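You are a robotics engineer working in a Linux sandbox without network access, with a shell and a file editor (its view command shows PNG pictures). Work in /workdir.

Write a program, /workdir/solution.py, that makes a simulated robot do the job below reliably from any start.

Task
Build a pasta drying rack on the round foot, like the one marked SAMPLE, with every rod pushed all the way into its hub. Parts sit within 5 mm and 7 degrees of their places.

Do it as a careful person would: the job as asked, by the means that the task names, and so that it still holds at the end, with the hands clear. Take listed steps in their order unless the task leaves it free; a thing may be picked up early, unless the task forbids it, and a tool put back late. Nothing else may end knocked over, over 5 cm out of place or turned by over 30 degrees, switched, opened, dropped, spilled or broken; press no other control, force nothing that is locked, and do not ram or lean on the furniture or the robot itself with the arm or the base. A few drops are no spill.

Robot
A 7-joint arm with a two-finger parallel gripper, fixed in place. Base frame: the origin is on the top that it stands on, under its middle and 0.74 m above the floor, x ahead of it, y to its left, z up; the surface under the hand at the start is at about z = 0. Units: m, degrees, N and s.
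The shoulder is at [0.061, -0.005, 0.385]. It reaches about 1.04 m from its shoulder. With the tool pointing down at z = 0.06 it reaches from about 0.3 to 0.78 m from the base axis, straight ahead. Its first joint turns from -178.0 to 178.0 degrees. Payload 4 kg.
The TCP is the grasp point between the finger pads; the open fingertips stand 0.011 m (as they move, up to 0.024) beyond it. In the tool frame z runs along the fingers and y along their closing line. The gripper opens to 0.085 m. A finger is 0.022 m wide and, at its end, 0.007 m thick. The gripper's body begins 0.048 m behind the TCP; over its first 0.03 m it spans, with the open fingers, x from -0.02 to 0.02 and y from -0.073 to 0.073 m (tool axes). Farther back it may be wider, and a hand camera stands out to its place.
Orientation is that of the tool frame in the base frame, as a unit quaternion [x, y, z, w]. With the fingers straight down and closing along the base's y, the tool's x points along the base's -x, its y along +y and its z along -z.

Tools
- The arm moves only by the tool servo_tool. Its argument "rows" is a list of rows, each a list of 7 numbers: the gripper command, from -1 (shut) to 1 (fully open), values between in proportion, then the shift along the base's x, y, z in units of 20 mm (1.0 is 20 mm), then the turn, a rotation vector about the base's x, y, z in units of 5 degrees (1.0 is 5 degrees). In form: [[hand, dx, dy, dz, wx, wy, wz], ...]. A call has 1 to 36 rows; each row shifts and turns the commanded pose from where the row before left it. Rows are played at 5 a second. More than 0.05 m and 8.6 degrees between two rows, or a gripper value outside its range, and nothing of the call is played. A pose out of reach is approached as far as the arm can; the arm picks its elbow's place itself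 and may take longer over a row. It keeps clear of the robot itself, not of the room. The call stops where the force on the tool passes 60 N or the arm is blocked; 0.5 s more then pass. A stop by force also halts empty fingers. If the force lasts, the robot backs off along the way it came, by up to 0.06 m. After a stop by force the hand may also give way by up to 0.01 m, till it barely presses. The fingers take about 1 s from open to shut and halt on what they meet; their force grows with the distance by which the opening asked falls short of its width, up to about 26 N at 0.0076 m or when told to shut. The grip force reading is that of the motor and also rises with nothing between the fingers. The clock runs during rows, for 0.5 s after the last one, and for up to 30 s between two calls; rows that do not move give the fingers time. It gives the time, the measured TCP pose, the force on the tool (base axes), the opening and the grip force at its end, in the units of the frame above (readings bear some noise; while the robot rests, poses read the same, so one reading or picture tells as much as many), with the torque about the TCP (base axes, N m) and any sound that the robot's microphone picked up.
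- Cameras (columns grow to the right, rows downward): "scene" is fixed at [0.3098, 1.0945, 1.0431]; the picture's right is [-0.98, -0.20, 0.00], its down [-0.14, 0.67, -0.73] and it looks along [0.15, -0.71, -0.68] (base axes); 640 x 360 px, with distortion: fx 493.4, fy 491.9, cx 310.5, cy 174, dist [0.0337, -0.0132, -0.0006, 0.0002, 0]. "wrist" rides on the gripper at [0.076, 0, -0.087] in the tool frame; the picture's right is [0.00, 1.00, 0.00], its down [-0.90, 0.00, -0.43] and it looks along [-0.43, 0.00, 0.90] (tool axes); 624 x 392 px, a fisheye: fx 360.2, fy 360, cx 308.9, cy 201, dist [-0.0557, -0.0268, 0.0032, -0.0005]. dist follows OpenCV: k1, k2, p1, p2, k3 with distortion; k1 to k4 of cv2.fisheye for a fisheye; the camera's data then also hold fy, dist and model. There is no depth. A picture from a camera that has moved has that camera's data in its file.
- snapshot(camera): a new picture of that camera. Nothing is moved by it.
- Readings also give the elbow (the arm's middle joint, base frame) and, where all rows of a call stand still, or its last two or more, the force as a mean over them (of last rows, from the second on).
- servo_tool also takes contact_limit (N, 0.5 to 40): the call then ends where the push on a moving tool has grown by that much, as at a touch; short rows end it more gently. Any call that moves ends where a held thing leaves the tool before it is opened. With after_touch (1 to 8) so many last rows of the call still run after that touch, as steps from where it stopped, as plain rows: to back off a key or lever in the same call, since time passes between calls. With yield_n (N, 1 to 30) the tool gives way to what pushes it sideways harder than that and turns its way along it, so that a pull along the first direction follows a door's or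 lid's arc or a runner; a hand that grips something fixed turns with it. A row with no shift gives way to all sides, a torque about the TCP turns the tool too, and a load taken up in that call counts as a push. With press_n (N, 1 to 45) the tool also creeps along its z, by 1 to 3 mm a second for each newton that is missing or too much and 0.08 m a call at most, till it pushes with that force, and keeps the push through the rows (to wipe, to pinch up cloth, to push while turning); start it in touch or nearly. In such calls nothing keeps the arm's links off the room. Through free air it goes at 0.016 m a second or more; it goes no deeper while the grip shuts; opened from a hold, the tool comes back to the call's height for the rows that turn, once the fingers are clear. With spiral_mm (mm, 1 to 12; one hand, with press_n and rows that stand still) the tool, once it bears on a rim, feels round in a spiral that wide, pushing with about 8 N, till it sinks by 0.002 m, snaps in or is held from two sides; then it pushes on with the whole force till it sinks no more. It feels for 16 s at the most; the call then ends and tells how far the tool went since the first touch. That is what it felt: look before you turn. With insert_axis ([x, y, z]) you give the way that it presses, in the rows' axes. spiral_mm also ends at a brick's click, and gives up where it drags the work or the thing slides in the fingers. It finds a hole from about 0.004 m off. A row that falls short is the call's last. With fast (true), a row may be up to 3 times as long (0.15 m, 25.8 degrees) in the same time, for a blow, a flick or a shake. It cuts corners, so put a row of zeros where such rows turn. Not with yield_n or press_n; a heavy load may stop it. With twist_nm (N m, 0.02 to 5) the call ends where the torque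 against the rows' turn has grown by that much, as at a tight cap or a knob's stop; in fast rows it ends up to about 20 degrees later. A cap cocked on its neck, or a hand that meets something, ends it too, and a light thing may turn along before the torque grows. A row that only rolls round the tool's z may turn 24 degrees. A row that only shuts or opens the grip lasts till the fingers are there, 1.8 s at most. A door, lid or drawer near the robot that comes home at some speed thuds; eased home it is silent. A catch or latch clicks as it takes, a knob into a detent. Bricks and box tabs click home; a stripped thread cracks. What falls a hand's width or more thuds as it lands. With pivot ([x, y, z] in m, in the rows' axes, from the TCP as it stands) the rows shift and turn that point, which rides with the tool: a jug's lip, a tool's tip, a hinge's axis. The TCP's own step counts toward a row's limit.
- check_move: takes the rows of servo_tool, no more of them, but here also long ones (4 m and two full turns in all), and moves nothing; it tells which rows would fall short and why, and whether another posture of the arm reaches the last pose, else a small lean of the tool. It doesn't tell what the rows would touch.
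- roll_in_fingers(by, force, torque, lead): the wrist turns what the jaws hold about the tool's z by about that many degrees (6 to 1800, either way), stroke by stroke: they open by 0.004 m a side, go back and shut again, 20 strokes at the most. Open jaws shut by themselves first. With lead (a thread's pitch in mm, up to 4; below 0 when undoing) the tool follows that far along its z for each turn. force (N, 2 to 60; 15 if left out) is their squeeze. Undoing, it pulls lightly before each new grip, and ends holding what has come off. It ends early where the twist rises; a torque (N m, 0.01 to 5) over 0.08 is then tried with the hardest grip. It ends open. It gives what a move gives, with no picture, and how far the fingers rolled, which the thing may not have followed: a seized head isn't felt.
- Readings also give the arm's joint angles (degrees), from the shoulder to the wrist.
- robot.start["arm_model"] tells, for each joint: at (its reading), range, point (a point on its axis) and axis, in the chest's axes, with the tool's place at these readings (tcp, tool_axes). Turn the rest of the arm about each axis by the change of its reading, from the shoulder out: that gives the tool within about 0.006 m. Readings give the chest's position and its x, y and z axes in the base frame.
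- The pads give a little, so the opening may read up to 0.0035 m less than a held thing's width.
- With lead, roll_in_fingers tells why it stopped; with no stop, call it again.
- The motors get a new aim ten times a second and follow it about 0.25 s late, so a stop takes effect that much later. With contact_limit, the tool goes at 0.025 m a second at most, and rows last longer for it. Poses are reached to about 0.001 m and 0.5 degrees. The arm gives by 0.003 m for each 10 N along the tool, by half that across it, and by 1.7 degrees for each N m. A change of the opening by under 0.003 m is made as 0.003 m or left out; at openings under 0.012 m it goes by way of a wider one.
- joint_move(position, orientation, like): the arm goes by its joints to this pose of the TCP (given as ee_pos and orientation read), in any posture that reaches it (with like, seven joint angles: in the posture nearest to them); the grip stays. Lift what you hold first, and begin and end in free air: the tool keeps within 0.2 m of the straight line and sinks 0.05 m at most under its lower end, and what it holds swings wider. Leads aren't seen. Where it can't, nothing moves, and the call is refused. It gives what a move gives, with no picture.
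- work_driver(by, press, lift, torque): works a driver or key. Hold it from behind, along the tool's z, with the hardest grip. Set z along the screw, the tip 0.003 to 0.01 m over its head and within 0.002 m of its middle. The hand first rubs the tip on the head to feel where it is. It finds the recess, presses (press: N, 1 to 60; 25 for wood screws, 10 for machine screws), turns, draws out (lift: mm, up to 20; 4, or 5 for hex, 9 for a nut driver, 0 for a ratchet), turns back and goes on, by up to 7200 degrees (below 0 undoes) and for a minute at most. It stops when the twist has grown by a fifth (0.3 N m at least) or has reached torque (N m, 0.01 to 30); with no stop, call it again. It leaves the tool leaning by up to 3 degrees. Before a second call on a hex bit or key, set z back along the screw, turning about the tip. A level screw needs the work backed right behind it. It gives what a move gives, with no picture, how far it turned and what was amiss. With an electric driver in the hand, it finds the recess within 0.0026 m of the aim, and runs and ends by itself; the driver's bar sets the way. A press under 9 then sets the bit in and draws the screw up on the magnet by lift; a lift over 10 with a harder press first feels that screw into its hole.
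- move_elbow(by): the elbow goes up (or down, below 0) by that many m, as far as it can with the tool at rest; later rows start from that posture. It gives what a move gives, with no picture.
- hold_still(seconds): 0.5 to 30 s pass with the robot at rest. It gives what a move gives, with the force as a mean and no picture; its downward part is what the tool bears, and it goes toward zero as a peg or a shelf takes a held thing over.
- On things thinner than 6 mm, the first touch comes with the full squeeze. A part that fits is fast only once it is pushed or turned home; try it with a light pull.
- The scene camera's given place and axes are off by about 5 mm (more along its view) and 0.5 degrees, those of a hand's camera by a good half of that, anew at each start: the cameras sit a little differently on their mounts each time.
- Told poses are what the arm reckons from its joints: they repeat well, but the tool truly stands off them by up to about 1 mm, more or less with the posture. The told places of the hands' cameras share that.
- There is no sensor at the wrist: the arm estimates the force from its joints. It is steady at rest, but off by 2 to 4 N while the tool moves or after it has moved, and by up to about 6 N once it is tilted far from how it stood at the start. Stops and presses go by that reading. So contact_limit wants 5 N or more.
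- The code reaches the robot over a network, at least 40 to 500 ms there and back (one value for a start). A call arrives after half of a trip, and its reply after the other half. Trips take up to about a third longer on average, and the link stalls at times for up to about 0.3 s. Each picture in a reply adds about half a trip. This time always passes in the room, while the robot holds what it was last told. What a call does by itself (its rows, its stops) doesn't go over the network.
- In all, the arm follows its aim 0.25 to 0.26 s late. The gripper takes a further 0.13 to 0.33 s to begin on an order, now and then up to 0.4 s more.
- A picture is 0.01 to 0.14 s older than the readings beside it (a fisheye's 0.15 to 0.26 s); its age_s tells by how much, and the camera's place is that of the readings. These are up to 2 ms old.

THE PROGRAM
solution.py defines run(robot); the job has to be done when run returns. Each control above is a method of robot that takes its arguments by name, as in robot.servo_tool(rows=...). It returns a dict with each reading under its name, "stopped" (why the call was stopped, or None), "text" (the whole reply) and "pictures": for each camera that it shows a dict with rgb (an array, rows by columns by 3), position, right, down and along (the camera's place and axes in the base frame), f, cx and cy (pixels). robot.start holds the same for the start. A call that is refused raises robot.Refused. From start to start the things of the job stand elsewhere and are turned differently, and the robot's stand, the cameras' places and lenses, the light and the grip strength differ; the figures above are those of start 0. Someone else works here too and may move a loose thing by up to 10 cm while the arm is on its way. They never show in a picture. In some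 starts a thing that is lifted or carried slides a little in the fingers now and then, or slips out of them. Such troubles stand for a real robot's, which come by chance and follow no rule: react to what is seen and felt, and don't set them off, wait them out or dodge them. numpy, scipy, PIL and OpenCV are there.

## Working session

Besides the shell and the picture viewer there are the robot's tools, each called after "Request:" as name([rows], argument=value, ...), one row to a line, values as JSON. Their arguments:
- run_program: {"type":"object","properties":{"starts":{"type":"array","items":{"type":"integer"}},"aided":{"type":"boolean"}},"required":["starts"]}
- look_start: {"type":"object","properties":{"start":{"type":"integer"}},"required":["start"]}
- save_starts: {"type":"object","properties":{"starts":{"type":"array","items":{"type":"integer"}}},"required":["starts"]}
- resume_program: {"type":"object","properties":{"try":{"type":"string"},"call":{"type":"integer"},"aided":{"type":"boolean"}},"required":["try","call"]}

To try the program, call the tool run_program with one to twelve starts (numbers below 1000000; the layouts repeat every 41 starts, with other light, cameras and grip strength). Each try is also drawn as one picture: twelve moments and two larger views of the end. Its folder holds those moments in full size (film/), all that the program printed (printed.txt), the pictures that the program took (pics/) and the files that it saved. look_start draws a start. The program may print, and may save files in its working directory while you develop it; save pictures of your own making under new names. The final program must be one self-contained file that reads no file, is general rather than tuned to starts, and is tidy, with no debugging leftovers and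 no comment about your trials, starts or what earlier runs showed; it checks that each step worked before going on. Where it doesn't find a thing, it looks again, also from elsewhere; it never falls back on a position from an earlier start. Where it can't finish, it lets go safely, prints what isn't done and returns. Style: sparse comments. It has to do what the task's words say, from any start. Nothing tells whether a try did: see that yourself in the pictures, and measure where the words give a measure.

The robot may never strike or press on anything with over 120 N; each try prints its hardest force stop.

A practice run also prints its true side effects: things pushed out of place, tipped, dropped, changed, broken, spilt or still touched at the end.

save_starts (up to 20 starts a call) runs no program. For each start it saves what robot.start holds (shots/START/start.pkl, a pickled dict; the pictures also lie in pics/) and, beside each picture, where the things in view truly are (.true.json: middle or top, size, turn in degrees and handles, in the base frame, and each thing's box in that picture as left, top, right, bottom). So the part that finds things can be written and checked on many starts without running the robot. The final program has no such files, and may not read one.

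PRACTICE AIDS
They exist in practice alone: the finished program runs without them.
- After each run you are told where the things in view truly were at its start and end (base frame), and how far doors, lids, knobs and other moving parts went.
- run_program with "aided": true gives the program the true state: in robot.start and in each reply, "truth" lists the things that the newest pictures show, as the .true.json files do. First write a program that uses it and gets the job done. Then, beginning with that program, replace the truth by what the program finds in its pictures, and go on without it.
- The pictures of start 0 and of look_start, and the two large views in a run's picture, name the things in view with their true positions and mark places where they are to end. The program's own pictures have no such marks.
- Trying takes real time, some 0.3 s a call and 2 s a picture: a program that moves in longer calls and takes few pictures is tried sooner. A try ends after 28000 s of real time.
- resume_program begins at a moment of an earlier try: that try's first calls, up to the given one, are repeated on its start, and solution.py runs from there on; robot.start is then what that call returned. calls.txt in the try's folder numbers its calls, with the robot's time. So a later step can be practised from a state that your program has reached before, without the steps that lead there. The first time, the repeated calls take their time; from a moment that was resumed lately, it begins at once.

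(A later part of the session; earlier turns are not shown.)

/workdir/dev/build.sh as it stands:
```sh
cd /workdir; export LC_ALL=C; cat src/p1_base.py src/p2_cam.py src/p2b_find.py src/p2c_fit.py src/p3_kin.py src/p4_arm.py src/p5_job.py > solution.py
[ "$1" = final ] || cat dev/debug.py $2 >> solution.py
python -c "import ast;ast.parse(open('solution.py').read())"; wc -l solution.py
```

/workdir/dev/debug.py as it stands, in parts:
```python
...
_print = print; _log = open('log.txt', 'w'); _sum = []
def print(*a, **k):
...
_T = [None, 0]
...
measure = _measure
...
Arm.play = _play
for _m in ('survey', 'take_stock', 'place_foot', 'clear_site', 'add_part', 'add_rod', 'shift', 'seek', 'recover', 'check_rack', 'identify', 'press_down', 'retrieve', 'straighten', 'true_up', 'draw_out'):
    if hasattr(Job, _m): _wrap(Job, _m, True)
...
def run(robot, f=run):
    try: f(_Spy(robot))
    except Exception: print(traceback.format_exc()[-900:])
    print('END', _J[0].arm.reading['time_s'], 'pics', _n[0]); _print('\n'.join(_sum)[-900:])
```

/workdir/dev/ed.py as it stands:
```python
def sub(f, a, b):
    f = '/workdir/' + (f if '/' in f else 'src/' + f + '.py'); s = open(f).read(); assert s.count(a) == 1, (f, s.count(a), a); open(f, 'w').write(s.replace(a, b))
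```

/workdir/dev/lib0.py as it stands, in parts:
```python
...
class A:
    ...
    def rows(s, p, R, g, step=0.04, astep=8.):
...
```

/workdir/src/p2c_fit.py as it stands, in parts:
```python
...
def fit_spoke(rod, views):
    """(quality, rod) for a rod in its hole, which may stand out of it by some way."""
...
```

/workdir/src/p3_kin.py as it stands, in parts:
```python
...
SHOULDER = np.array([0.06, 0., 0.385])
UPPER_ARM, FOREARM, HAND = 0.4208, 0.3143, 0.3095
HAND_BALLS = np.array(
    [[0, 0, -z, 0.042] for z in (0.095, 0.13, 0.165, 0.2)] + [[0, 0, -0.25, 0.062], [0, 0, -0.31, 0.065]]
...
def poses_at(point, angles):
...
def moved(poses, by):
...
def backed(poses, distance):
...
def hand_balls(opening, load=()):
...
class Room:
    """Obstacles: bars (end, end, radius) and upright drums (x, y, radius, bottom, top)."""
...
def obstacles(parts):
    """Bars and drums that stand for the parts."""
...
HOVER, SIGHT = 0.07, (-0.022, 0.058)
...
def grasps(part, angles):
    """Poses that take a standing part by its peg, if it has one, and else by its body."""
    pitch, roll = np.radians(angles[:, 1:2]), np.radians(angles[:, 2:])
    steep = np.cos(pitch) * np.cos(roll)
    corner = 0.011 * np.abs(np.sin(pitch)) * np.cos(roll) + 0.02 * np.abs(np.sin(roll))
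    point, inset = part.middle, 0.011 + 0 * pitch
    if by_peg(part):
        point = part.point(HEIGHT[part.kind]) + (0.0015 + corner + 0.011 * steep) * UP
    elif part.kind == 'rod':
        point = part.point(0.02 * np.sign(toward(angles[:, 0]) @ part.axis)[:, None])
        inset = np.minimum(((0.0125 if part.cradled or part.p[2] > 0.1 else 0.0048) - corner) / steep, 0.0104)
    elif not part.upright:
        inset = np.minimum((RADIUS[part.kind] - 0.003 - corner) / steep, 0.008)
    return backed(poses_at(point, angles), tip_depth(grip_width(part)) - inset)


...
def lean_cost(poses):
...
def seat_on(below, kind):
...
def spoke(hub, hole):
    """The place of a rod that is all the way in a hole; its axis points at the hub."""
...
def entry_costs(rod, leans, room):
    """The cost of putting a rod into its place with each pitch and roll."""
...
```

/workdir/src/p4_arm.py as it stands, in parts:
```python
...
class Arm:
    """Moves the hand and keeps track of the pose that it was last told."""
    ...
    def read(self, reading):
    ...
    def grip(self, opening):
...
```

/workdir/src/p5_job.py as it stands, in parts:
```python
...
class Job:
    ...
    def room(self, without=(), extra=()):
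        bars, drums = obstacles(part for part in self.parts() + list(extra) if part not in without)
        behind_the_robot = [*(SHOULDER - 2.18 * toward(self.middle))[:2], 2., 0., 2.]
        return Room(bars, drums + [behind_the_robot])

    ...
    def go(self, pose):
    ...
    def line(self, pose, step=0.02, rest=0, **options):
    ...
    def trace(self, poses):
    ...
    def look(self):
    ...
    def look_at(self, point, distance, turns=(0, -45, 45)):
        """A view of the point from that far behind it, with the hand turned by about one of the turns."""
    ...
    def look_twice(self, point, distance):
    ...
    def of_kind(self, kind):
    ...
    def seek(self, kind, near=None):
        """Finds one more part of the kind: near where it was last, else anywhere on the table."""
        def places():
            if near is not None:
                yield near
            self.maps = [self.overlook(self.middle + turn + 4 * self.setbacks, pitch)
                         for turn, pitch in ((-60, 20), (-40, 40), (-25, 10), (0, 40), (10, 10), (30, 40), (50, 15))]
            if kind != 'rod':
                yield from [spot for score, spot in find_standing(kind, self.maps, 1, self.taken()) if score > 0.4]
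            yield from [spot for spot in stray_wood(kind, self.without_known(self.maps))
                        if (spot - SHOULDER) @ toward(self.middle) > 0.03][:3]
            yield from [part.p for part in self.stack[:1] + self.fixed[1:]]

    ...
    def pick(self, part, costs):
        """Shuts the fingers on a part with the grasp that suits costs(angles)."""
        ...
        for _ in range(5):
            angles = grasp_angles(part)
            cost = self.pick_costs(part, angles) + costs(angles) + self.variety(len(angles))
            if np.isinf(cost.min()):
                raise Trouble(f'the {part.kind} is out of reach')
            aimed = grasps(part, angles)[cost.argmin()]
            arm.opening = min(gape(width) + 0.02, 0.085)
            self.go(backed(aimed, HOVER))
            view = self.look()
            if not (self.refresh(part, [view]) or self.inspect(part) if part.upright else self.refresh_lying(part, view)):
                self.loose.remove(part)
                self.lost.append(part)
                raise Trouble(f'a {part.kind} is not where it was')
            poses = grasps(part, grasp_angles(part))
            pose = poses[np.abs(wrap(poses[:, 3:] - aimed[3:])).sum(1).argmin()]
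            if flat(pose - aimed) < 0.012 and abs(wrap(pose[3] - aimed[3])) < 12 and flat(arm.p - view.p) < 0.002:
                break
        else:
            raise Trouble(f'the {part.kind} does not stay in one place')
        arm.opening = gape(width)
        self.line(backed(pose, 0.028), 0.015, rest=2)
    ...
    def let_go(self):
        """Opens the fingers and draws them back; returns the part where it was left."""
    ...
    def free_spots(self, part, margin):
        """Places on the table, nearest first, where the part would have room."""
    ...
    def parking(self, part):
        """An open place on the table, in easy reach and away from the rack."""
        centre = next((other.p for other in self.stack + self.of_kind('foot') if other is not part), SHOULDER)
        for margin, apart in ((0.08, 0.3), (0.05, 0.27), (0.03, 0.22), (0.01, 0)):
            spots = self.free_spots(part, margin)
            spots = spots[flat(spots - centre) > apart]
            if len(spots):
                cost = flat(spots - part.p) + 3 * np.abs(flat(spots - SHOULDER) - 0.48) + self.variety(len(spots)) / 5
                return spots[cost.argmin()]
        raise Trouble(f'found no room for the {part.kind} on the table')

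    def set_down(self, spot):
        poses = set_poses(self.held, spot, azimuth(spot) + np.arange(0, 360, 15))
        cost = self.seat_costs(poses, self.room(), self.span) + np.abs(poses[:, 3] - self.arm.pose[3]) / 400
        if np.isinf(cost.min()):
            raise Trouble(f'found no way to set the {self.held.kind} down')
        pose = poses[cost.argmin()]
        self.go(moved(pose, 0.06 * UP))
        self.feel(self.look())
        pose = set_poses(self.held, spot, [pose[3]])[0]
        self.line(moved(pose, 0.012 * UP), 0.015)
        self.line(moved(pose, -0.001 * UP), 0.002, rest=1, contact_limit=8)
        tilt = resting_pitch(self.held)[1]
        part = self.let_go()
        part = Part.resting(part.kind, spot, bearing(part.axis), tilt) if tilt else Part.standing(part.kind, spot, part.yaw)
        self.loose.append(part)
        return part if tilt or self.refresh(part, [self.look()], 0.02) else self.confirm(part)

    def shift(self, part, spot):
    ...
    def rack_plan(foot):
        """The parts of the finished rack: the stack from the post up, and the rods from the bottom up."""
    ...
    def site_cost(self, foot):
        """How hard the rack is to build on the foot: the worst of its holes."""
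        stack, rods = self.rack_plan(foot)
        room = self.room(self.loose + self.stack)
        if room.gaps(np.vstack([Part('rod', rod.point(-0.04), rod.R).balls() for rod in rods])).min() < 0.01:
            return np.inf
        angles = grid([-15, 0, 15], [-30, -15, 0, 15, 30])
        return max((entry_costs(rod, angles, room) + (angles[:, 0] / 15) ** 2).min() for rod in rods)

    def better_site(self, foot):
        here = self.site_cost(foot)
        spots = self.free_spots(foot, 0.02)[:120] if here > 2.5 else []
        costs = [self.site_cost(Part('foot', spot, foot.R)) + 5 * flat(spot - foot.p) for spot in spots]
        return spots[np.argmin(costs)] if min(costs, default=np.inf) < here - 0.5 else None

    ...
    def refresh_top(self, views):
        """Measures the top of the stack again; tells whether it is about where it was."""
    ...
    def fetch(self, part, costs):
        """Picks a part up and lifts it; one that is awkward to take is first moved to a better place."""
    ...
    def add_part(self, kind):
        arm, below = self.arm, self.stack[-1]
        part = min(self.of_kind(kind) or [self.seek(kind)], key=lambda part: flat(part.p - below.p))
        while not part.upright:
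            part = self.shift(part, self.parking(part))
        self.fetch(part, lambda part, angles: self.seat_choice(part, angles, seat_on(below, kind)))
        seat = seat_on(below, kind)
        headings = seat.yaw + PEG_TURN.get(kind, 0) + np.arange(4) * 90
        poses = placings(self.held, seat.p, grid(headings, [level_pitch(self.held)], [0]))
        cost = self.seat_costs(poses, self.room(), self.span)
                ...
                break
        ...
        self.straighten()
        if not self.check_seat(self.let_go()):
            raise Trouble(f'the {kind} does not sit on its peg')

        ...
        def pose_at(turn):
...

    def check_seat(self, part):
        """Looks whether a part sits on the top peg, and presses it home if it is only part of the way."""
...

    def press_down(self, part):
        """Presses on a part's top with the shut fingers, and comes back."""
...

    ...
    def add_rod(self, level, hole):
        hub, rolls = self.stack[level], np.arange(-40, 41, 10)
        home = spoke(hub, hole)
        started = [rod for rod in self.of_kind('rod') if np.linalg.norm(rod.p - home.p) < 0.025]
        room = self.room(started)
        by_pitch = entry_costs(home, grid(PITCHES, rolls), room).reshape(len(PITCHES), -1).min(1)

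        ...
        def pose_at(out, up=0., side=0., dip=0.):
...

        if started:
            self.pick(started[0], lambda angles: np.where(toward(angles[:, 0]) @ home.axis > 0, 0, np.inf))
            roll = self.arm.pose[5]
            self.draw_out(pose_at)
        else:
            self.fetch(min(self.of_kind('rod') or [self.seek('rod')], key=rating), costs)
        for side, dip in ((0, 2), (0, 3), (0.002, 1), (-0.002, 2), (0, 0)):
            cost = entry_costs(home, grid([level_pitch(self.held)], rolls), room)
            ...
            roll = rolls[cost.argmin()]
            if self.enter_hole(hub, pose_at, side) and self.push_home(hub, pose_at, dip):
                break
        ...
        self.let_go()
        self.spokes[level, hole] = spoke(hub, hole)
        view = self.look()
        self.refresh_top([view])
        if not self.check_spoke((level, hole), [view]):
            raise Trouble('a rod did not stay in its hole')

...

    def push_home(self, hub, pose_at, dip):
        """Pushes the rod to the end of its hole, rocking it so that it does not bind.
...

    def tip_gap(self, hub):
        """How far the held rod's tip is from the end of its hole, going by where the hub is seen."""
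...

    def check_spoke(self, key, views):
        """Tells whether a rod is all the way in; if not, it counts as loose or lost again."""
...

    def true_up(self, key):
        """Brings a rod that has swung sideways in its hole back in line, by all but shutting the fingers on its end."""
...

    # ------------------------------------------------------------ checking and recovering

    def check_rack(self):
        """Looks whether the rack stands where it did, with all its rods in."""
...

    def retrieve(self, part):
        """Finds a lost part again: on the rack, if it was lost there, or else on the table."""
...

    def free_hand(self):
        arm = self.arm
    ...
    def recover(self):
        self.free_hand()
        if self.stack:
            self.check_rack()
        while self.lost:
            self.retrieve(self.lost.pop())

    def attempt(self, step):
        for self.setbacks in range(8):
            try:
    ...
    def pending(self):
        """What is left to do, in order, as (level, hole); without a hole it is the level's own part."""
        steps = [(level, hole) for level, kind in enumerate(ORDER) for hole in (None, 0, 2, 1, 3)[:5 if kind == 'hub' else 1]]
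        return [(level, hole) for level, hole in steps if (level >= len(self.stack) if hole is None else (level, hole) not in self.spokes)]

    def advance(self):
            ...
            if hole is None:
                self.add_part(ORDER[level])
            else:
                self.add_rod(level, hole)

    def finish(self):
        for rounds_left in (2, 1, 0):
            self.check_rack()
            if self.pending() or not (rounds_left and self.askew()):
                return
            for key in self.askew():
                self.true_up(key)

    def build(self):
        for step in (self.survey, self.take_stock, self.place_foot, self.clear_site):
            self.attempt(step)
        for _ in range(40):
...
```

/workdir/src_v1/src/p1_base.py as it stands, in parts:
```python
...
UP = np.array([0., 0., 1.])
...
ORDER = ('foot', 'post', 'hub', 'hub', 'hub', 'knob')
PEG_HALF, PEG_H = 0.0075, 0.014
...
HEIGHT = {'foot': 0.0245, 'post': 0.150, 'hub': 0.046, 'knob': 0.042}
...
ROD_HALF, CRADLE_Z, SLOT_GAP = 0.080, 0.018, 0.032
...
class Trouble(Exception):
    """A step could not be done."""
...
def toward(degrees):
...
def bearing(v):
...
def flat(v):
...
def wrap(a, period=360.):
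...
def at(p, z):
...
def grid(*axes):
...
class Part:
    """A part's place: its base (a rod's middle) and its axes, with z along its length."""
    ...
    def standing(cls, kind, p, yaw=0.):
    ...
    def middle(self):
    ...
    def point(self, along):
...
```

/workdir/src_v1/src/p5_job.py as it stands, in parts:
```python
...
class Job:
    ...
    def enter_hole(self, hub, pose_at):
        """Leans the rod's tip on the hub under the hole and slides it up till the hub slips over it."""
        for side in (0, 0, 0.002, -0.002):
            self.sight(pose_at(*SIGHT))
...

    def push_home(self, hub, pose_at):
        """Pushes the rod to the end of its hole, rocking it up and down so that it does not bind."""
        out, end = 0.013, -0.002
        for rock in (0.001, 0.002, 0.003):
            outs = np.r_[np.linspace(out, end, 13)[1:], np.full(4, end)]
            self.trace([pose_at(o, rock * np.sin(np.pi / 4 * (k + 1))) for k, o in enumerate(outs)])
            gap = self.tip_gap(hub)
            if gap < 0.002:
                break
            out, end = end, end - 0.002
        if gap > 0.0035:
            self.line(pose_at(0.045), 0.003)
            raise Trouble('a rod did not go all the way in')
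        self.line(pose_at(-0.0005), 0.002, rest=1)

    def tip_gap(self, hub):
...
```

Request:
resume_program(try="028_start18", call=290)

```text
start 18: the program ran to its end; ended at 829 s after 102 calls; force stops 0; side effects: dryer rod0 is still touched; picture: runs/029_start18/film.png
truly, at the start (base frame, m): round rack foot middle [0.327, 0.385, 0.02], turned 42.0 degrees; rack post middle [0.468, 0.208, 0.083], turned 134.0 degrees; rack hub middle [0.059, 0.417, 0.031], turned -108.0 degrees; drying rod middle [0.63, 0.269, 0.018], turned 139.0 degrees; drying rod middle [0.607, 0.289, 0.018], turned 139.0 degrees; drying rod middle [0.583, 0.31, 0.018], turned 139.0 degrees; drying rod middle [0.559, 0.331, 0.018], turned 139.0 degrees; rack hub middle [0.301, 0.195, 0.031], turned -115.0 degrees; drying rod middle [0.535, 0.352, 0.018], turned 139.0 degrees; drying rod middle [0.511, 0.373, 0.018], turned 139.0 degrees; drying rod middle [0.169, 0.597, 0.018], turned 152.0 degrees; drying rod middle [0.141, 0.612, 0.018], turned 152.0 degrees; rack hub middle [0.337, 0.581, 0.031], turned -177.0 degrees; drying rod middle [0.113, 0.627, 0.018], turned 152.0 degrees; drying rod middle [0.084, 0.642, 0.018], turned 152.0 degrees; drying rod middle [0.056, 0.657, 0.018], turned 152.0 degrees
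truly, at the end (base frame, m): round rack foot middle [0.328, 0.385, 0.02], turned 42.0 degrees; rack post middle [0.328, 0.385, 0.107], turned 132.0 degrees; rack hub middle [0.059, 0.417, 0.031], turned -108.0 degrees; drying rod middle [0.45, 0.345, 0.295], turned -109.0 degrees; drying rod middle [0.297, 0.302, 0.246], turned 159.0 degrees; drying rod middle [0.383, 0.317, 0.2], turned -141.0 degrees; drying rod middle [0.268, 0.45, 0.2], turned 42.0 degrees; rack hub middle [0.327, 0.385, 0.205], turned -48.0 degrees; drying rod middle [0.26, 0.327, 0.2], turned 131.0 degrees; drying rod middle [0.392, 0.445, 0.2], turned -45.0 degrees; drying rod middle [0.352, 0.469, 0.246], turned -17.0 degrees; drying rod middle [0.243, 0.409, 0.246], turned 75.0 degrees; rack hub middle [0.327, 0.384, 0.251], turned -108.0 degrees; drying rod middle [0.113, 0.627, 0.018], turned 152.0 degrees; drying rod middle [0.085, 0.642, 0.018], turned 152.0 degrees; drying rod middle [0.057, 0.657, 0.018], turned 152.0 degrees
mean 0.4 amp 1.4 dip 1 in 12.9 0.1 0.0 0.1 6.8
mean 0.6 amp 1.4 dip 0 in 12.7 0.1 0.2 0.1 6.6
mean 0.4 amp 1.4 dip 2 in 13.0 0.3 0.3 0.1 6.5
mean 0.3 amp 1.8 dip 1 in 14.0 0.1 0.1 0.2 6.5
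mean 0.3 amp 1.0 dip 1 in 13.2 0.2 0.1 0.1 6.4
mean -0.2 amp 1 dip 1 in 12.9 4.9 0.4 0.3 6.3
```

Request:
resume_program(try="028_start3", call=449)

```text
start 3: the program ran to its end; ended at 1084 s after 102 calls; force stops 0; side effects: dryer rod0 is still touched; picture: runs/030_start3/film.png
truly, at the start (base frame, m): round rack foot middle [0.431, -0.029, 0.02], turned 96.0 degrees; rack post middle [0.585, -0.102, 0.083], turned -140.0 degrees; rack hub middle [0.623, 0.016, 0.031], turned 21.0 degrees; drying rod middle [0.592, -0.419, 0.018], turned 106.0 degrees; drying rod middle [0.584, -0.39, 0.018], turned 106.0 degrees; drying rod middle [0.575, -0.359, 0.018], turned 106.0 degrees; drying rod middle [0.566, -0.329, 0.018], turned 106.0 degrees; rack hub middle [0.407, 0.127, 0.031], turned 136.0 degrees; drying rod middle [0.557, -0.298, 0.018], turned 106.0 degrees; drying rod middle [0.548, -0.267, 0.018], turned 106.0 degrees; drying rod middle [0.571, 0.221, 0.018], turned 107.0 degrees; drying rod middle [0.561, 0.252, 0.018], turned 107.0 degrees; rack hub middle [0.329, 0.325, 0.031], turned -17.0 degrees; drying rod middle [0.552, 0.282, 0.018], turned 107.0 degrees; drying rod middle [0.542, 0.313, 0.018], turned 107.0 degrees; drying rod middle [0.532, 0.343, 0.018], turned 107.0 degrees
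truly, at the end (base frame, m): round rack foot middle [0.431, -0.029, 0.02], turned 98.0 degrees; rack post middle [0.431, -0.029, 0.107], turned -172.0 degrees; rack hub middle [0.431, -0.029, 0.251], turned 38.0 degrees; drying rod middle [0.549, -0.076, 0.343], turned -112.0 degrees; drying rod middle [0.396, -0.11, 0.292], turned 156.0 degrees; drying rod middle [0.378, 0.042, 0.246], turned 37.0 degrees; drying rod middle [0.5, 0.027, 0.246], turned -50.0 degrees; rack hub middle [0.431, -0.029, 0.205], turned -172.0 degrees; drying rod middle [0.422, 0.059, 0.2], turned 6.0 degrees; drying rod middle [0.519, -0.018, 0.2], turned -83.0 degrees; drying rod middle [0.343, -0.04, 0.2], turned 96.0 degrees; drying rod middle [0.441, -0.117, 0.2], turned -175.0 degrees; rack hub middle [0.431, -0.029, 0.296], turned -22.0 degrees; drying rod middle [0.36, -0.082, 0.246], turned 126.0 degrees; drying rod middle [0.485, -0.099, 0.246], turned -142.0 degrees; drying rod middle [0.462, 0.054, 0.292], turned -20.0 degrees
mean 0.4 amp 1.4 dip 1 in 14.1 inf 0.4 0.2 4.9
mean 0.6 amp 1.4 dip 0 in 13.7 0.6 0.5 0.5 4.8
mean 0.4 amp 1.4 dip 2 in 13.6 0.6 0.5 0.5 4.8
mean 0.3 amp 1.8 dip 1 in 13.1 0.6 0.5 0.6 4.7
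mean 0.3 amp 1.0 dip 1 in 13.3 8.7 8.9 8.6 2.1
mean -0.2 amp 1 dip 1 in 12.7 9.0 9.0 8.2 2.1
```

Request:
resume_program(try="024_start18", call=171)

```text
start 18: the program ran to its end; ended at 625 s after 102 calls; force stops 0; side effects: dryer rod4 is still touched; picture: runs/031_start18/film.png
truly, at the start (base frame, m): round rack foot middle [0.327, 0.385, 0.02], turned 42.0 degrees; rack post middle [0.468, 0.208, 0.083], turned 134.0 degrees; rack hub middle [0.059, 0.417, 0.031], turned -108.0 degrees; drying rod middle [0.63, 0.269, 0.018], turned 139.0 degrees; drying rod middle [0.607, 0.289, 0.018], turned 139.0 degrees; drying rod middle [0.583, 0.31, 0.018], turned 139.0 degrees; drying rod middle [0.559, 0.331, 0.018], turned 139.0 degrees; rack hub middle [0.301, 0.195, 0.031], turned -115.0 degrees; drying rod middle [0.535, 0.352, 0.018], turned 139.0 degrees; drying rod middle [0.511, 0.373, 0.018], turned 139.0 degrees; drying rod middle [0.169, 0.597, 0.018], turned 152.0 degrees; drying rod middle [0.141, 0.612, 0.018], turned 152.0 degrees; rack hub middle [0.337, 0.581, 0.031], turned -177.0 degrees; drying rod middle [0.113, 0.627, 0.018], turned 152.0 degrees; drying rod middle [0.084, 0.642, 0.018], turned 152.0 degrees; drying rod middle [0.056, 0.657, 0.018], turned 152.0 degrees
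truly, at the end (base frame, m): round rack foot middle [0.272, 0.334, 0.02], turned 43.0 degrees; rack post middle [0.272, 0.334, 0.107], turned 42.0 degrees; rack hub middle [0.059, 0.417, 0.031], turned -108.0 degrees; drying rod middle [0.631, 0.268, 0.018], turned 139.0 degrees; drying rod middle [0.608, 0.288, 0.018], turned 139.0 degrees; drying rod middle [0.584, 0.309, 0.018], turned 139.0 degrees; drying rod middle [0.56, 0.33, 0.018], turned 139.0 degrees; rack hub middle [0.272, 0.335, 0.205], turned -138.0 degrees; drying rod middle [0.185, 0.43, 0.251], turned 43.0 degrees; drying rod middle [0.33, 0.268, 0.2], turned -139.0 degrees; drying rod middle [0.169, 0.597, 0.018], turned 152.0 degrees; drying rod middle [0.141, 0.612, 0.018], turned 152.0 degrees; rack hub middle [0.337, 0.581, 0.031], turned -177.0 degrees; drying rod middle [0.113, 0.627, 0.018], turned 152.0 degrees; drying rod middle [0.084, 0.642, 0.018], turned 152.0 degrees; drying rod middle [0.056, 0.657, 0.018], turned 152.0 degrees
mean 0.4 amp 1.4 dip 1 in 13.2 0.3 0.1 0.1 -1.5
mean 0.6 amp 1.4 dip 0 in 18.9 0.1 0.2 0.2 -1.6
mean 0.4 amp 1.4 dip 2 in 13.3 0.3 0.2 0.2 -1.8
mean 0.3 amp 1.8 dip 1 in 13.4 0.2 0.2 0.3 -1.9
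mean 0.3 amp 1.0 dip 1 in 13.9 0.2 0.3 0.3 -2.1
mean -0.2 amp 1 dip 1 in 13.1 8.5 0.2 0.2 -2.4
```

```bash
cd /workdir && cat > dev/t32.py <<'E'
exec(open('dev/L.py').read())
def tu(home,room,back=(0.008,)):
    best=np.inf
    for b in back:
        end = home.point(b - ROD_HALF)-0.006*UP
        poses = backed(poses_at(end, grid(bearing(home.axis) + [0, 180], np.arange(-60,61,15), range(-45, 46, 15))), 0.016)
        cost = np.max([room.cost(backed(poses, way), hand_balls(0.048)) for way in (0, 0.03)], 0)
        best=min(best,cost.min())
    return best
for az in (0,55):
  for r in np.arange(0.27,0.66,0.03):
    o=np.zeros((2,3))
    for yaw in range(0,90,10):
        foot=Part.standing('foot',at(SHOULDER+r*toward(az),0),yaw); st,rods=Job.rack_plan(foot)
        for i,rod in enumerate(rods):
            room=Room(*obstacles([foot]+st+[q for q in rods if q is not rod]))
            if np.isinf(tu(rod,room)): o[0,i//4]+=1; o[1,i//4]+=np.isinf(tu(rod,room,(0.0,0.03,0.06)))
    print(az,round(r,2),o[0],o[1])
E
python dev/t32.py; grep -E "fit_spoke.*v16[135]," runs/028_start39/log.txt | sed -E 's/.*\]y(\S+) \[v([0-9]+).*\]y([^]]+)\].*/\2 \1 \3/' | awk '{printf "%s%.1f ", ($1!=l?"\n":""), $3-$2; l=$1}'
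```

```text
0 0.27 [3. 0. 0.] [2. 0. 0.]
0 0.3 [3. 0. 0.] [2. 0. 0.]
0 0.33 [3. 0. 0.] [2. 0. 0.]
0 0.36 [1. 0. 0.] [1. 0. 0.]
0 0.39 [0. 0. 0.] [0. 0. 0.]
0 0.42 [0. 0. 0.] [0. 0. 0.]
0 0.45 [0. 0. 0.] [0. 0. 0.]
0 0.48 [0. 0. 0.] [0. 0. 0.]
0 0.51 [0. 0. 0.] [0. 0. 0.]
0 0.54 [0. 0. 0.] [0. 0. 0.]
0 0.57 [7. 0. 0.] [7. 0. 0.]
0 0.6 [10.  0.  0.] [10.  0.  0.]
0 0.63 [12.  0.  0.] [11.  0.  0.]
0 0.66 [12.  1.  0.] [12.  1.  0.]
55 0.27 [6. 0. 0.] [6. 0. 0.]
55 0.3 [5. 0. 0.] [5. 0. 0.]
55 0.33 [4. 0. 0.] [3. 0. 0.]
55 0.36 [3. 0. 0.] [2. 0. 0.]
55 0.39 [0. 0. 0.] [0. 0. 0.]
55 0.42 [0. 0. 0.] [0. 0. 0.]
55 0.45 [0. 0. 0.] [0. 0. 0.]
55 0.48 [0. 0. 0.] [0. 0. 0.]
55 0.51 [0. 0. 0.] [0. 0. 0.]
55 0.54 [0. 0. 0.] [0. 0. 0.]
55 0.57 [6. 0. 0.] [6. 0. 0.]
55 0.6 [10.  0.  0.] [9. 0. 0.]
55 0.63 [11.  0.  0.] [11.  0.  0.]
55 0.66 [12.  1.  0.] [11.  0.  0.]

0.0 2.1 -1.5 -2.4 -1.6 -3.3 -0.4 -1.5 2.5 0.5 -0.2 0.6 
0.1 2.0 -0.2 -0.8 -0.5 -2.0 -0.4 -0.3 1.0 0.5 -0.3 1.1 
-0.2 2.2 -0.2 -0.9 -0.6 -2.0 -0.3 -0.5 1.0 0.6 -0.2 0.9 
```

```bash
cd /workdir && python - <<'E'
exec(open('dev/ed.py').read())
sub('p5_job', "for side, dip in ((0, 2), (0, 3), (0.002, 1), (-0.002, 2), (0, 0)):", "for side in (0, 0, 0.002, -0.002):")
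sub('p5_job', "self.push_home(hub, pose_at, dip):", "self.push_home(hub, pose_at):")
s=open('src/p5_job.py').read()
a=s.index('    def push_home('); b=s.index('    def tip_gap(')
s=s[:a]+'''    def push_home(self, hub, pose_at):
        """Pushes the rod to the end of its hole, rocking it up and down so that it does not bind."""
        for start, end, rock in ((0.013, -0.002, 0.0017), (0.004, -0.003, 0.0023)):
            outs = np.r_[np.linspace(start, end, 13), np.full(4, end)]
            self.trace([pose_at(out, 0.0004 + rock * np.sin(np.pi / 4 * k), dip=1.) for k, out in enumerate(outs)])
            if self.tip_gap(hub) < 0.0018:
                return True
        return False

    def draw_out(self, pose_at):
        start = (pose_at(0.)[:3] - self.arm.p) @ toward(self.arm.pose[3])
        self.trace([pose_at(out, 0.001 * np.sin(np.pi / 4 * k)) for k, out in enumerate(np.linspace(start, 0.04, 17))])
        self.line(pose_at(0.04, SIGHT[1] - 0.01))

'''+s[b:]
a=s.index('    def true_up('); b=s.index('    # ------------------------------------------------------------ checking and recovering')
s=s[:a]+'''    def swing(self, key):
        """How far a rod's outer end has swung sideways with the play in its hole."""
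        home = spoke(self.stack[key[0]], key[1])
        return (self.spokes[key].point(-ROD_HALF) - home.p) @ home.R[:, 0]

    def true_up(self, key, overshoot):
        """Brings a rod back in line by all but shutting the fingers on its end."""
        arm, rod, home = self.arm, self.spokes[key], spoke(self.stack[key[0]], key[1])
        end = at(home.point(0.006 - ROD_HALF), rod.point(-ROD_HALF)[2]) - overshoot * np.sign(self.swing(key)) * home.R[:, 0]
        poses = backed(poses_at(end, grid(bearing(home.axis) + [0, 180], range(-60, 61, 10), range(-40, 41, 10))), 0.014)
        room, balls = self.room([rod]), hand_balls(0.05)
        cost = np.max([room.cost(backed(poses, way), balls) for way in (0, 0.02, 0.04)], 0) + (poses[:, 5] / 20) ** 2
        if np.isfinite(cost.min()):
            pose, arm.opening = poses[np.argmin(cost + lean_cost(poses) / 4)], 0.05
            self.go(backed(pose, 0.04))
            self.line(pose, 0.012, rest=2)
            arm.grip(0.014)
            arm.grip(0.03)
            self.line(backed(pose, 0.04), 0.012)

'''+s[b:]
a=s.index('    def finish('); b=s.index('    def build(')
s=s[:a]+'''    def finish(self):
        self.check_rack()
        for overshoot in (0.0015, 0.003):
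            askew = [key for key in self.spokes if abs(self.swing(key)) > 0.004]
            if self.pending() or not askew:
                return
            for key in askew:
                self.true_up(key, overshoot)
            self.check_rack()

'''+s[b:]
a=s.index('    def retrieve('); b=s.index('    def free_hand(')
s=s[:a]+'''    def on_rack(self, part):
        """Looks whether a part that was lost at the rack has stayed where it was to go."""
        level, hole = (self.pending() or [(0, None)])[0]
        if part.kind == 'rod':
            if hole is not None and np.linalg.norm(part.p - spoke(self.stack[level], hole).p) < 0.025:
                return self.find_spoke((level, hole), [])
        elif level and part.kind == ORDER[level] and hole is None and flat(part.p - self.stack[-1].p) < 0.06:
            seat = seat_on(self.stack[-1], part.kind)
            self.look_at(seat.point(HEIGHT[part.kind]), 0.12)
            return self.find_seated(seat)
        return False

'''+s[b:]
a=s.index('    def check_spoke('); b=s.index('    def swing(')
s=s[:a]+'''    def find_spoke(self, key, views):
        """Tells whether there is a rod in a hole; one that is not all the way in counts as loose."""
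        self.spokes[key] = spoke(self.stack[key[0]], key[1])
        for last in (False, True):
            home = spoke(self.stack[key[0]], key[1])
            quality, rod = fit_spoke(home, views)
            if quality > 0.5 and (home.p - rod.p) @ home.axis < 0.0027:
                self.spokes[key] = rod
                return True
            if not last:
                views = self.look_twice(at(home.p, self.stack[-1].middle[2]), 0.16)
                self.refresh_top(views)
        del self.spokes[key]
        if quality > 0.5:
            self.loose.append(rod)
        return quality > 0.5

    def check_spoke(self, key, views):
        if not self.find_spoke(key, views):
            self.lost.append(Part('rod', at(spoke(self.stack[key[0]], key[1]).p, 0)))

'''+s[b:]
a=s.index('    def check_seat('); b=s.index('    def press_down(')
s=s[:a]+'''    def find_seated(self, part):
        """Tells whether the part is on top of the stack; one that cannot be pressed home there counts as loose."""
        seat = seat_on(self.stack[-1], part.kind)
        for press in range(3):
            starts = [(0, 0, z) for z in (0, 0.007, PEG_H)] + [(x, y, PEG_H) for x, y in grid(*[[-0.004, 0.004]] * 2)]
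            quality, found = measure(Part(part.kind, at(part.p, seat.p[2])), [self.look()], [0.001, 0.001, 0.004], [0, 0, 0], starts=starts)
            height = found.p[2] - seat.p[2]
            if quality < 0.45:
                return False
            if height > 0.009 or press == 2 or height < 0.0025 and (press or part.kind != 'knob'):
                break
            self.press_down(found)
        if height > 0.0045:
            self.loose.append(found)
        else:
            yaw = seat.yaw + wrap(part.yaw - seat.yaw, 90) / 2 * (part.kind != 'knob')
            self.stack.append(Part.standing(part.kind, at(part.p, seat.p[2]), yaw))
        return True

'''+s[b:]
open('src/p5_job.py','w').write(s)
sub('p5_job', """        if not self.check_seat(self.let_go()):
            raise Trouble(f'the {kind} does not sit on its peg')""", """        part = self.let_go()
        if not self.find_seated(part):
            self.lost.append(part)
        if self.stack[-1] is below:
            raise Trouble(f'the {kind} does not sit on its peg')""")
sub('p5_job', """        self.spokes[level, hole] = spoke(hub, hole)
        view = self.look()
        self.refresh_top([view])
        if not self.check_spoke((level, hole), [view]):
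""", """        view = self.look()
        self.refresh_top([view])
        self.check_spoke((level, hole), [view])
        if (level, hole) not in self.spokes:
""")
sub('p5_job', """        self.free_hand()
        if self.stack:
            self.check_rack()
        while self.lost:
            self.retrieve(self.lost.pop())
""", """        self.free_hand()
        self.lost = [part for part in self.lost if not self.on_rack(part)]
        if self.stack:
            self.check_rack()
        while self.lost:
            part = self.lost.pop()
            self.seek(part.kind, part.middle)
""")
sub('p5_job', """        behind_the_robot = [*(SHOULDER - 2.18 * toward(self.middle))[:2], 2., 0., 2.]
        return Room(bars, drums + [behind_the_robot])""", """        behind_the_robot = [[*(SHOULDER - 2.17 * toward(self.middle + turn))[:2], 2., 0., 2.] for turn in (-25, 25)]
        return Room(bars, drums + behind_the_robot)""")
sub('p5_job', """        return max((entry_costs(rod, angles, room) + (angles[:, 0] / 15) ** 2).min() for rod in rods)""",
"""        stretch = 50 * max(abs(flat(foot.p - SHOULDER) - EASY_REACH) - 0.06, 0)
        return stretch + max((entry_costs(rod, angles, room) + (angles[:, 0] / 15) ** 2).min() for rod in rods)""")
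sub('p5_job', "np.abs(flat(spots - SHOULDER) - 0.48)", "np.abs(flat(spots - SHOULDER) - EASY_REACH)")
sub('p5_job', "self.free_spots(foot, 0.02)[:120] if", "self.free_spots(foot, 0.02)[:240] if")
sub('p3_kin', "UPPER_ARM, FOREARM, HAND = 0.4208, 0.3143, 0.3095\n", "UPPER_ARM, FOREARM, HAND, EASY_REACH = 0.4208, 0.3143, 0.3095, 0.46\n")
sub('p5_job', "@ toward(self.middle) > 0.03][:3]", "@ toward(self.middle) > 0.03][:4]")
sub('dev/debug.py', "'retrieve', ", "'on_rack', ")
E
cat > dev/drop.py <<'E'

_rng = [None]; _due = [None]; _count = [0]
_P = {'rod': 0.2, 'post': 0.5, 'hub': 0.4, 'knob': 0.5, 'foot': 0.3}
def _lift(self, f=Job.lift):
    if _rng[0] is None: _rng[0] = np.random.default_rng(int(self.robot.start['pictures']['wrist']['rgb'].sum()))
    _due[0] = _rng[0].integers(3, 36) if _rng[0].random() < _P[self.held.kind] and self.setbacks < 2 else None
    f(self)
Job.lift = _lift
def _play2(self, poses, rest=0, f=Arm.play, **o):
    if _due[0] is None or not _J[0].held or o: return f(self, poses, rest, **o)
    if _due[0] >= len(poses):
        _due[0] -= len(poses); return f(self, poses, rest, **o)
    k, _due[0], real = _due[0], None, self.robot
    class R:
        def servo_tool(s, rows):
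            for r in rows[k:]: r[0] = min((_J[0].span + 0.03) / 0.0425 - 1, 1)
            real.servo_tool(rows=rows[:k + 3] + [[rows[-1][0], 0, 0, 0, 0, 0, 0]] * 2)
            o = real.servo_tool(rows=[[-1, 0, 0, 0, 0, 0, 0]]); o['stopped'] = 'injected'; return o
    print(f' INJECT {_J[0].held.kind} call {_T[1]}'); self.robot = R()
    try: return f(self, poses, rest, **o)
    finally: self.robot = real
Arm.play = _play2
E
bash dev/build.sh dbg dev/drop.py; grep -A22 "post slipped" runs/028_start3/log.txt | cut -c1-170; tail -12 runs/028_start18/log.txt | cut -c1-200
```

```text
1793 solution.py
Setback: the post slipped out of the fingers.
> recover t=113
> check_rack t=115
      m [v23,v24] q0.97 foot[431.1 -29.5  -0. ]y7.9 d[-0.1  0.1 -0. ] tilt 0.0
> retrieve post[ 585.5 -102.5   15.1]y39.3 t=121
> seek post [ 0.5855 -0.1025  0.0951] t=121
> identify post [ 0.5855 -0.1025  0.0951] t=121
    fit_fallen post [v25,v26] [ 0.5855 -0.1025  0.    ] -> [0.8710,post[ 584.8 -102.7   -0.3]y90.0] (array([0., 0., 1.]), '')
    fit_fallen post [v27,v28] [ 0.585  -0.1027  0.    ] -> [0.8256,post[ 585.1 -102.8    0.2]y90.0] (array([0., 0., 1.]), '')
> add_part post t=143
      m [v29] q0.88 post[ 585.1 -103.2    0. ]y0.0 d[ 0.  -0.4  0. ] tilt 0.0
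      m [v30] q0.80 post[ 585.2 -102.7    0. ]y0.0 d[0.1 0.5 0. ] tilt 0.0
    play True None miss [0.2 0.3 0. ] pose [38.7  0.   0. ] F [-0.3, -2.0, 0.4] 
  pick post[ 585.3 -102.7    0. ]y38.7 f -> None w=0.016 pose=[ 0.585 -0.103  0.176 38.715  0.     0.   ] q=[-15.0, 44.5, -6.4, 85.4, 5.8, 50.3, 45.3] post[ -0.7   0.  17
      m [v31] q0.85 post[ 584.2 -103.3   74.7]y38.6 d[-0.2  0.1 -1.1] tilt 0.0
      m [v31] q0.84 post[ 584.4 -103.2   75.9]y38.6 d[-0.   0.2  0. ] tilt 0.1
  feel v31 -> True post[ -0.6  -0.2 176.1]y-0.1 lp=0.2
      m [v32] q0.87 post[380.9 -35.6  68.5]y8.0 ax[-0.003 -0.003  1.   ] d[-0.2 -0.  -1.6] tilt 0.2
      m [v32] q0.89 post[381.1 -35.6  70.1]y8.0 d[0. 0. 0.] tilt 0.0
  feel v32 -> True post[ -0.6  -0.2 176.1]y-0.1 lp=0.2
      m [v32] q0.94 foot[430.9 -29.8  -0. ]y7.9 d[-0.2 -0.4 -0. ] tilt 0.0
    play True None miss [ 0.7 -0.2  1.5] pose [7.9 0.2 0. ] F [-1.0, -0.1, 2.8] 
> straighten t=175
      m [v148] q0.83 rod[263.5 320.3 199.8]y45.0 d[ 1.  -1.2  0. ] tilt 0.7
    play True None miss [ 0.1 -0.2 -0.3] pose [ 45.    7.5 -20. ] F [0.2, 0.1, 0.1] 
  pick rod[263.5 320.3 199.8]y45.0 f -> None w=0.0116 pose=[  0.271   0.337   0.219  44.996   7.5   -20.   ] q=[79.1, 28.8, 6.9, 112.9, 26.1, 44.4, -46.5] rod[-20.    0.   18.1]y0.9
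> draw_out f t=1003
Setback: the rod sits badly in the fingers.
Giving up: too many setbacks.
      m [v150] q0.98 rod[667.6  -2.1  65.6]y44.7 d[-1.8 -1.5 -1. ] tilt 1.6
  feel v150 -> True rod[-22.3  -0.2  18.9]y0.4 ax[0.998 0.006 0.056] lp=3.2
    play True None miss [-0.4  0.4  1.6] pose [45.   3.2  0. ] F [-1.5, -0.5, 5.2] 
  let_go -> rod[669.6   0.4   6.7]y44.6 pose=[ 0.682  0.012  0.095 45.     3.188  0.   ] q=[-2.3, 59.7, -4.6, 68.6, 2.4, 49.6, 43.5]
Not in place: a rod of hub 1, a rod of hub 2, a rod of hub 2, a rod of hub 2, hub, a rod of hub 3, a rod of hub 3, a rod of hub 3, a rod of hub 3, knob.
END 1026.9 pics 151
```

```bash
cd /workdir && python - <<'E'
exec(open('dev/ed.py').read())
sub('p5_job', """        home = spoke(hub, hole)
        started = [rod for rod in self.of_kind('rod') if np.linalg.norm(rod.p - home.p) < 0.025]
        room = self.room(started)
""", """        home, room = spoke(hub, hole), self.room()
""")
sub('p5_job', """        if started:
            self.pick(started[0], lambda angles: np.where(toward(angles[:, 0]) @ home.axis > 0, 0, np.inf))
            roll = self.arm.pose[5]
            self.draw_out(pose_at)
        else:
            self.fetch(min(self.of_kind('rod') or [self.seek('rod')], key=rating), costs)
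""", """        self.fetch(min(self.of_kind('rod') or [self.seek('rod')], key=rating), costs)
""")
sub('p3_kin', "0.0125 if part.cradled or part.p[2] > 0.1 else", "0.0125 if part.cradled else")
s=open('src/p5_job.py').read()
a=s.index('    def find_spoke('); b=s.index('    # ------------------------------------------------------------ checking and recovering')
s=s[:a]+'''    def home(self, key):
        return spoke(self.stack[key[0]], key[1])

    def offset(self, key):
        """How far a rod in its hole has swung sideways at its outer end, and how far it stands out."""
        home = self.home(key)
        side, _, along = (self.spokes[key].point(-ROD_HALF) - home.point(-ROD_HALF)) @ home.R
        return side, -along

    def is_home(self, key):
        return key in self.spokes and self.offset(key)[1] < 0.002

    def find_spoke(self, key, views):
        """Measures the rod in a hole, with a second look if anything is amiss; tells whether it is there."""
        for last in (False, True):
            quality, rod = fit_spoke(self.home(key), views)
            self.spokes[key] = rod if quality > 0.5 else self.home(key)
            if quality > 0.5 and (last or self.is_home(key)):
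                return True
            if not last:
                views = self.look_twice(at(self.home(key).p, self.stack[-1].middle[2]), 0.16)
                self.refresh_top(views)
        del self.spokes[key]
        return False

    def check_spoke(self, key, views):
        if not self.find_spoke(key, views):
            self.lost.append(Part('rod', at(self.home(key).p, 0)))

    def adjust(self, key, overshoot=0., push=0.):
        """Brings a rod in line by all but shutting the fingers on its outer end, and pushes it in if asked."""
        arm, rod, home = self.arm, self.spokes[key], self.home(key)
        side, out = self.offset(key)
        end = at(home.point(0.008 - out - ROD_HALF), rod.point(-ROD_HALF)[2]) - overshoot * np.sign(side) * home.R[:, 0]
        poses = backed(poses_at(end, grid(bearing(home.axis) + [0, 180], range(-60, 61, 10), range(-40, 41, 10))), 0.014)
        room, balls = self.room([rod]), hand_balls(0.05)
        cost = np.max([room.cost(p, balls) for p in (moved(poses, push * home.axis), backed(poses, 0.02), backed(poses, 0.04))], 0)
        if np.isinf(cost.min()):
            return
        pose, arm.opening = poses[np.argmin(cost + (poses[:, 5] / 20) ** 2 + lean_cost(poses) / 4)], 0.05
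        self.go(backed(pose, 0.04))
        self.line(pose, 0.012, rest=2)
        arm.grip(0 if push else 0.014)
        if push:
            self.trace([moved(pose, min(k / 12, 1) * push * home.axis + 0.002 * np.sin(np.pi / 4 * k) * UP) for k in range(17)])
        arm.grip(0.03)
        self.line(backed(pose, 0.04), 0.012)

    def push_in(self, key):
        self.adjust(key, push=self.offset(key)[1] + 0.002)
        self.check_spoke(key, [])
        if not self.is_home(key):
            raise Trouble('a rod did not go all the way in')

'''+s[b:]
open('src/p5_job.py','w').write(s)
sub('p5_job', "abs(self.swing(key)) > 0.004]", "abs(self.offset(key)[0]) > 0.004]")
sub('p5_job', "self.true_up(key, overshoot)", "self.adjust(key, overshoot)")
sub('p5_job', "else (level, hole) not in self.spokes)]", "else not self.is_home((level, hole)))]")
sub('p5_job', """                self.add_part(ORDER[level])
            else:""", """                self.add_part(ORDER[level])
            elif (level, hole) in self.spokes:
                self.push_in((level, hole))
            else:""")
sub('p5_job', "part.p - spoke(self.stack[level], hole).p) < 0.025", "part.p - self.home((level, hole)).p) < 0.025")
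sub('dev/debug.py', "'true_up', ", "'adjust', 'push_in', ")
sub('dev/debug.py', "_print('\\n'.join(_sum)[-900:])", "_print(' | '.join(_sum).replace('Setback: ', '').replace(' out of the fingers', '')[-900:])")
E
bash dev/build.sh dbg dev/drop.py
```

```text
1801 solution.py
```

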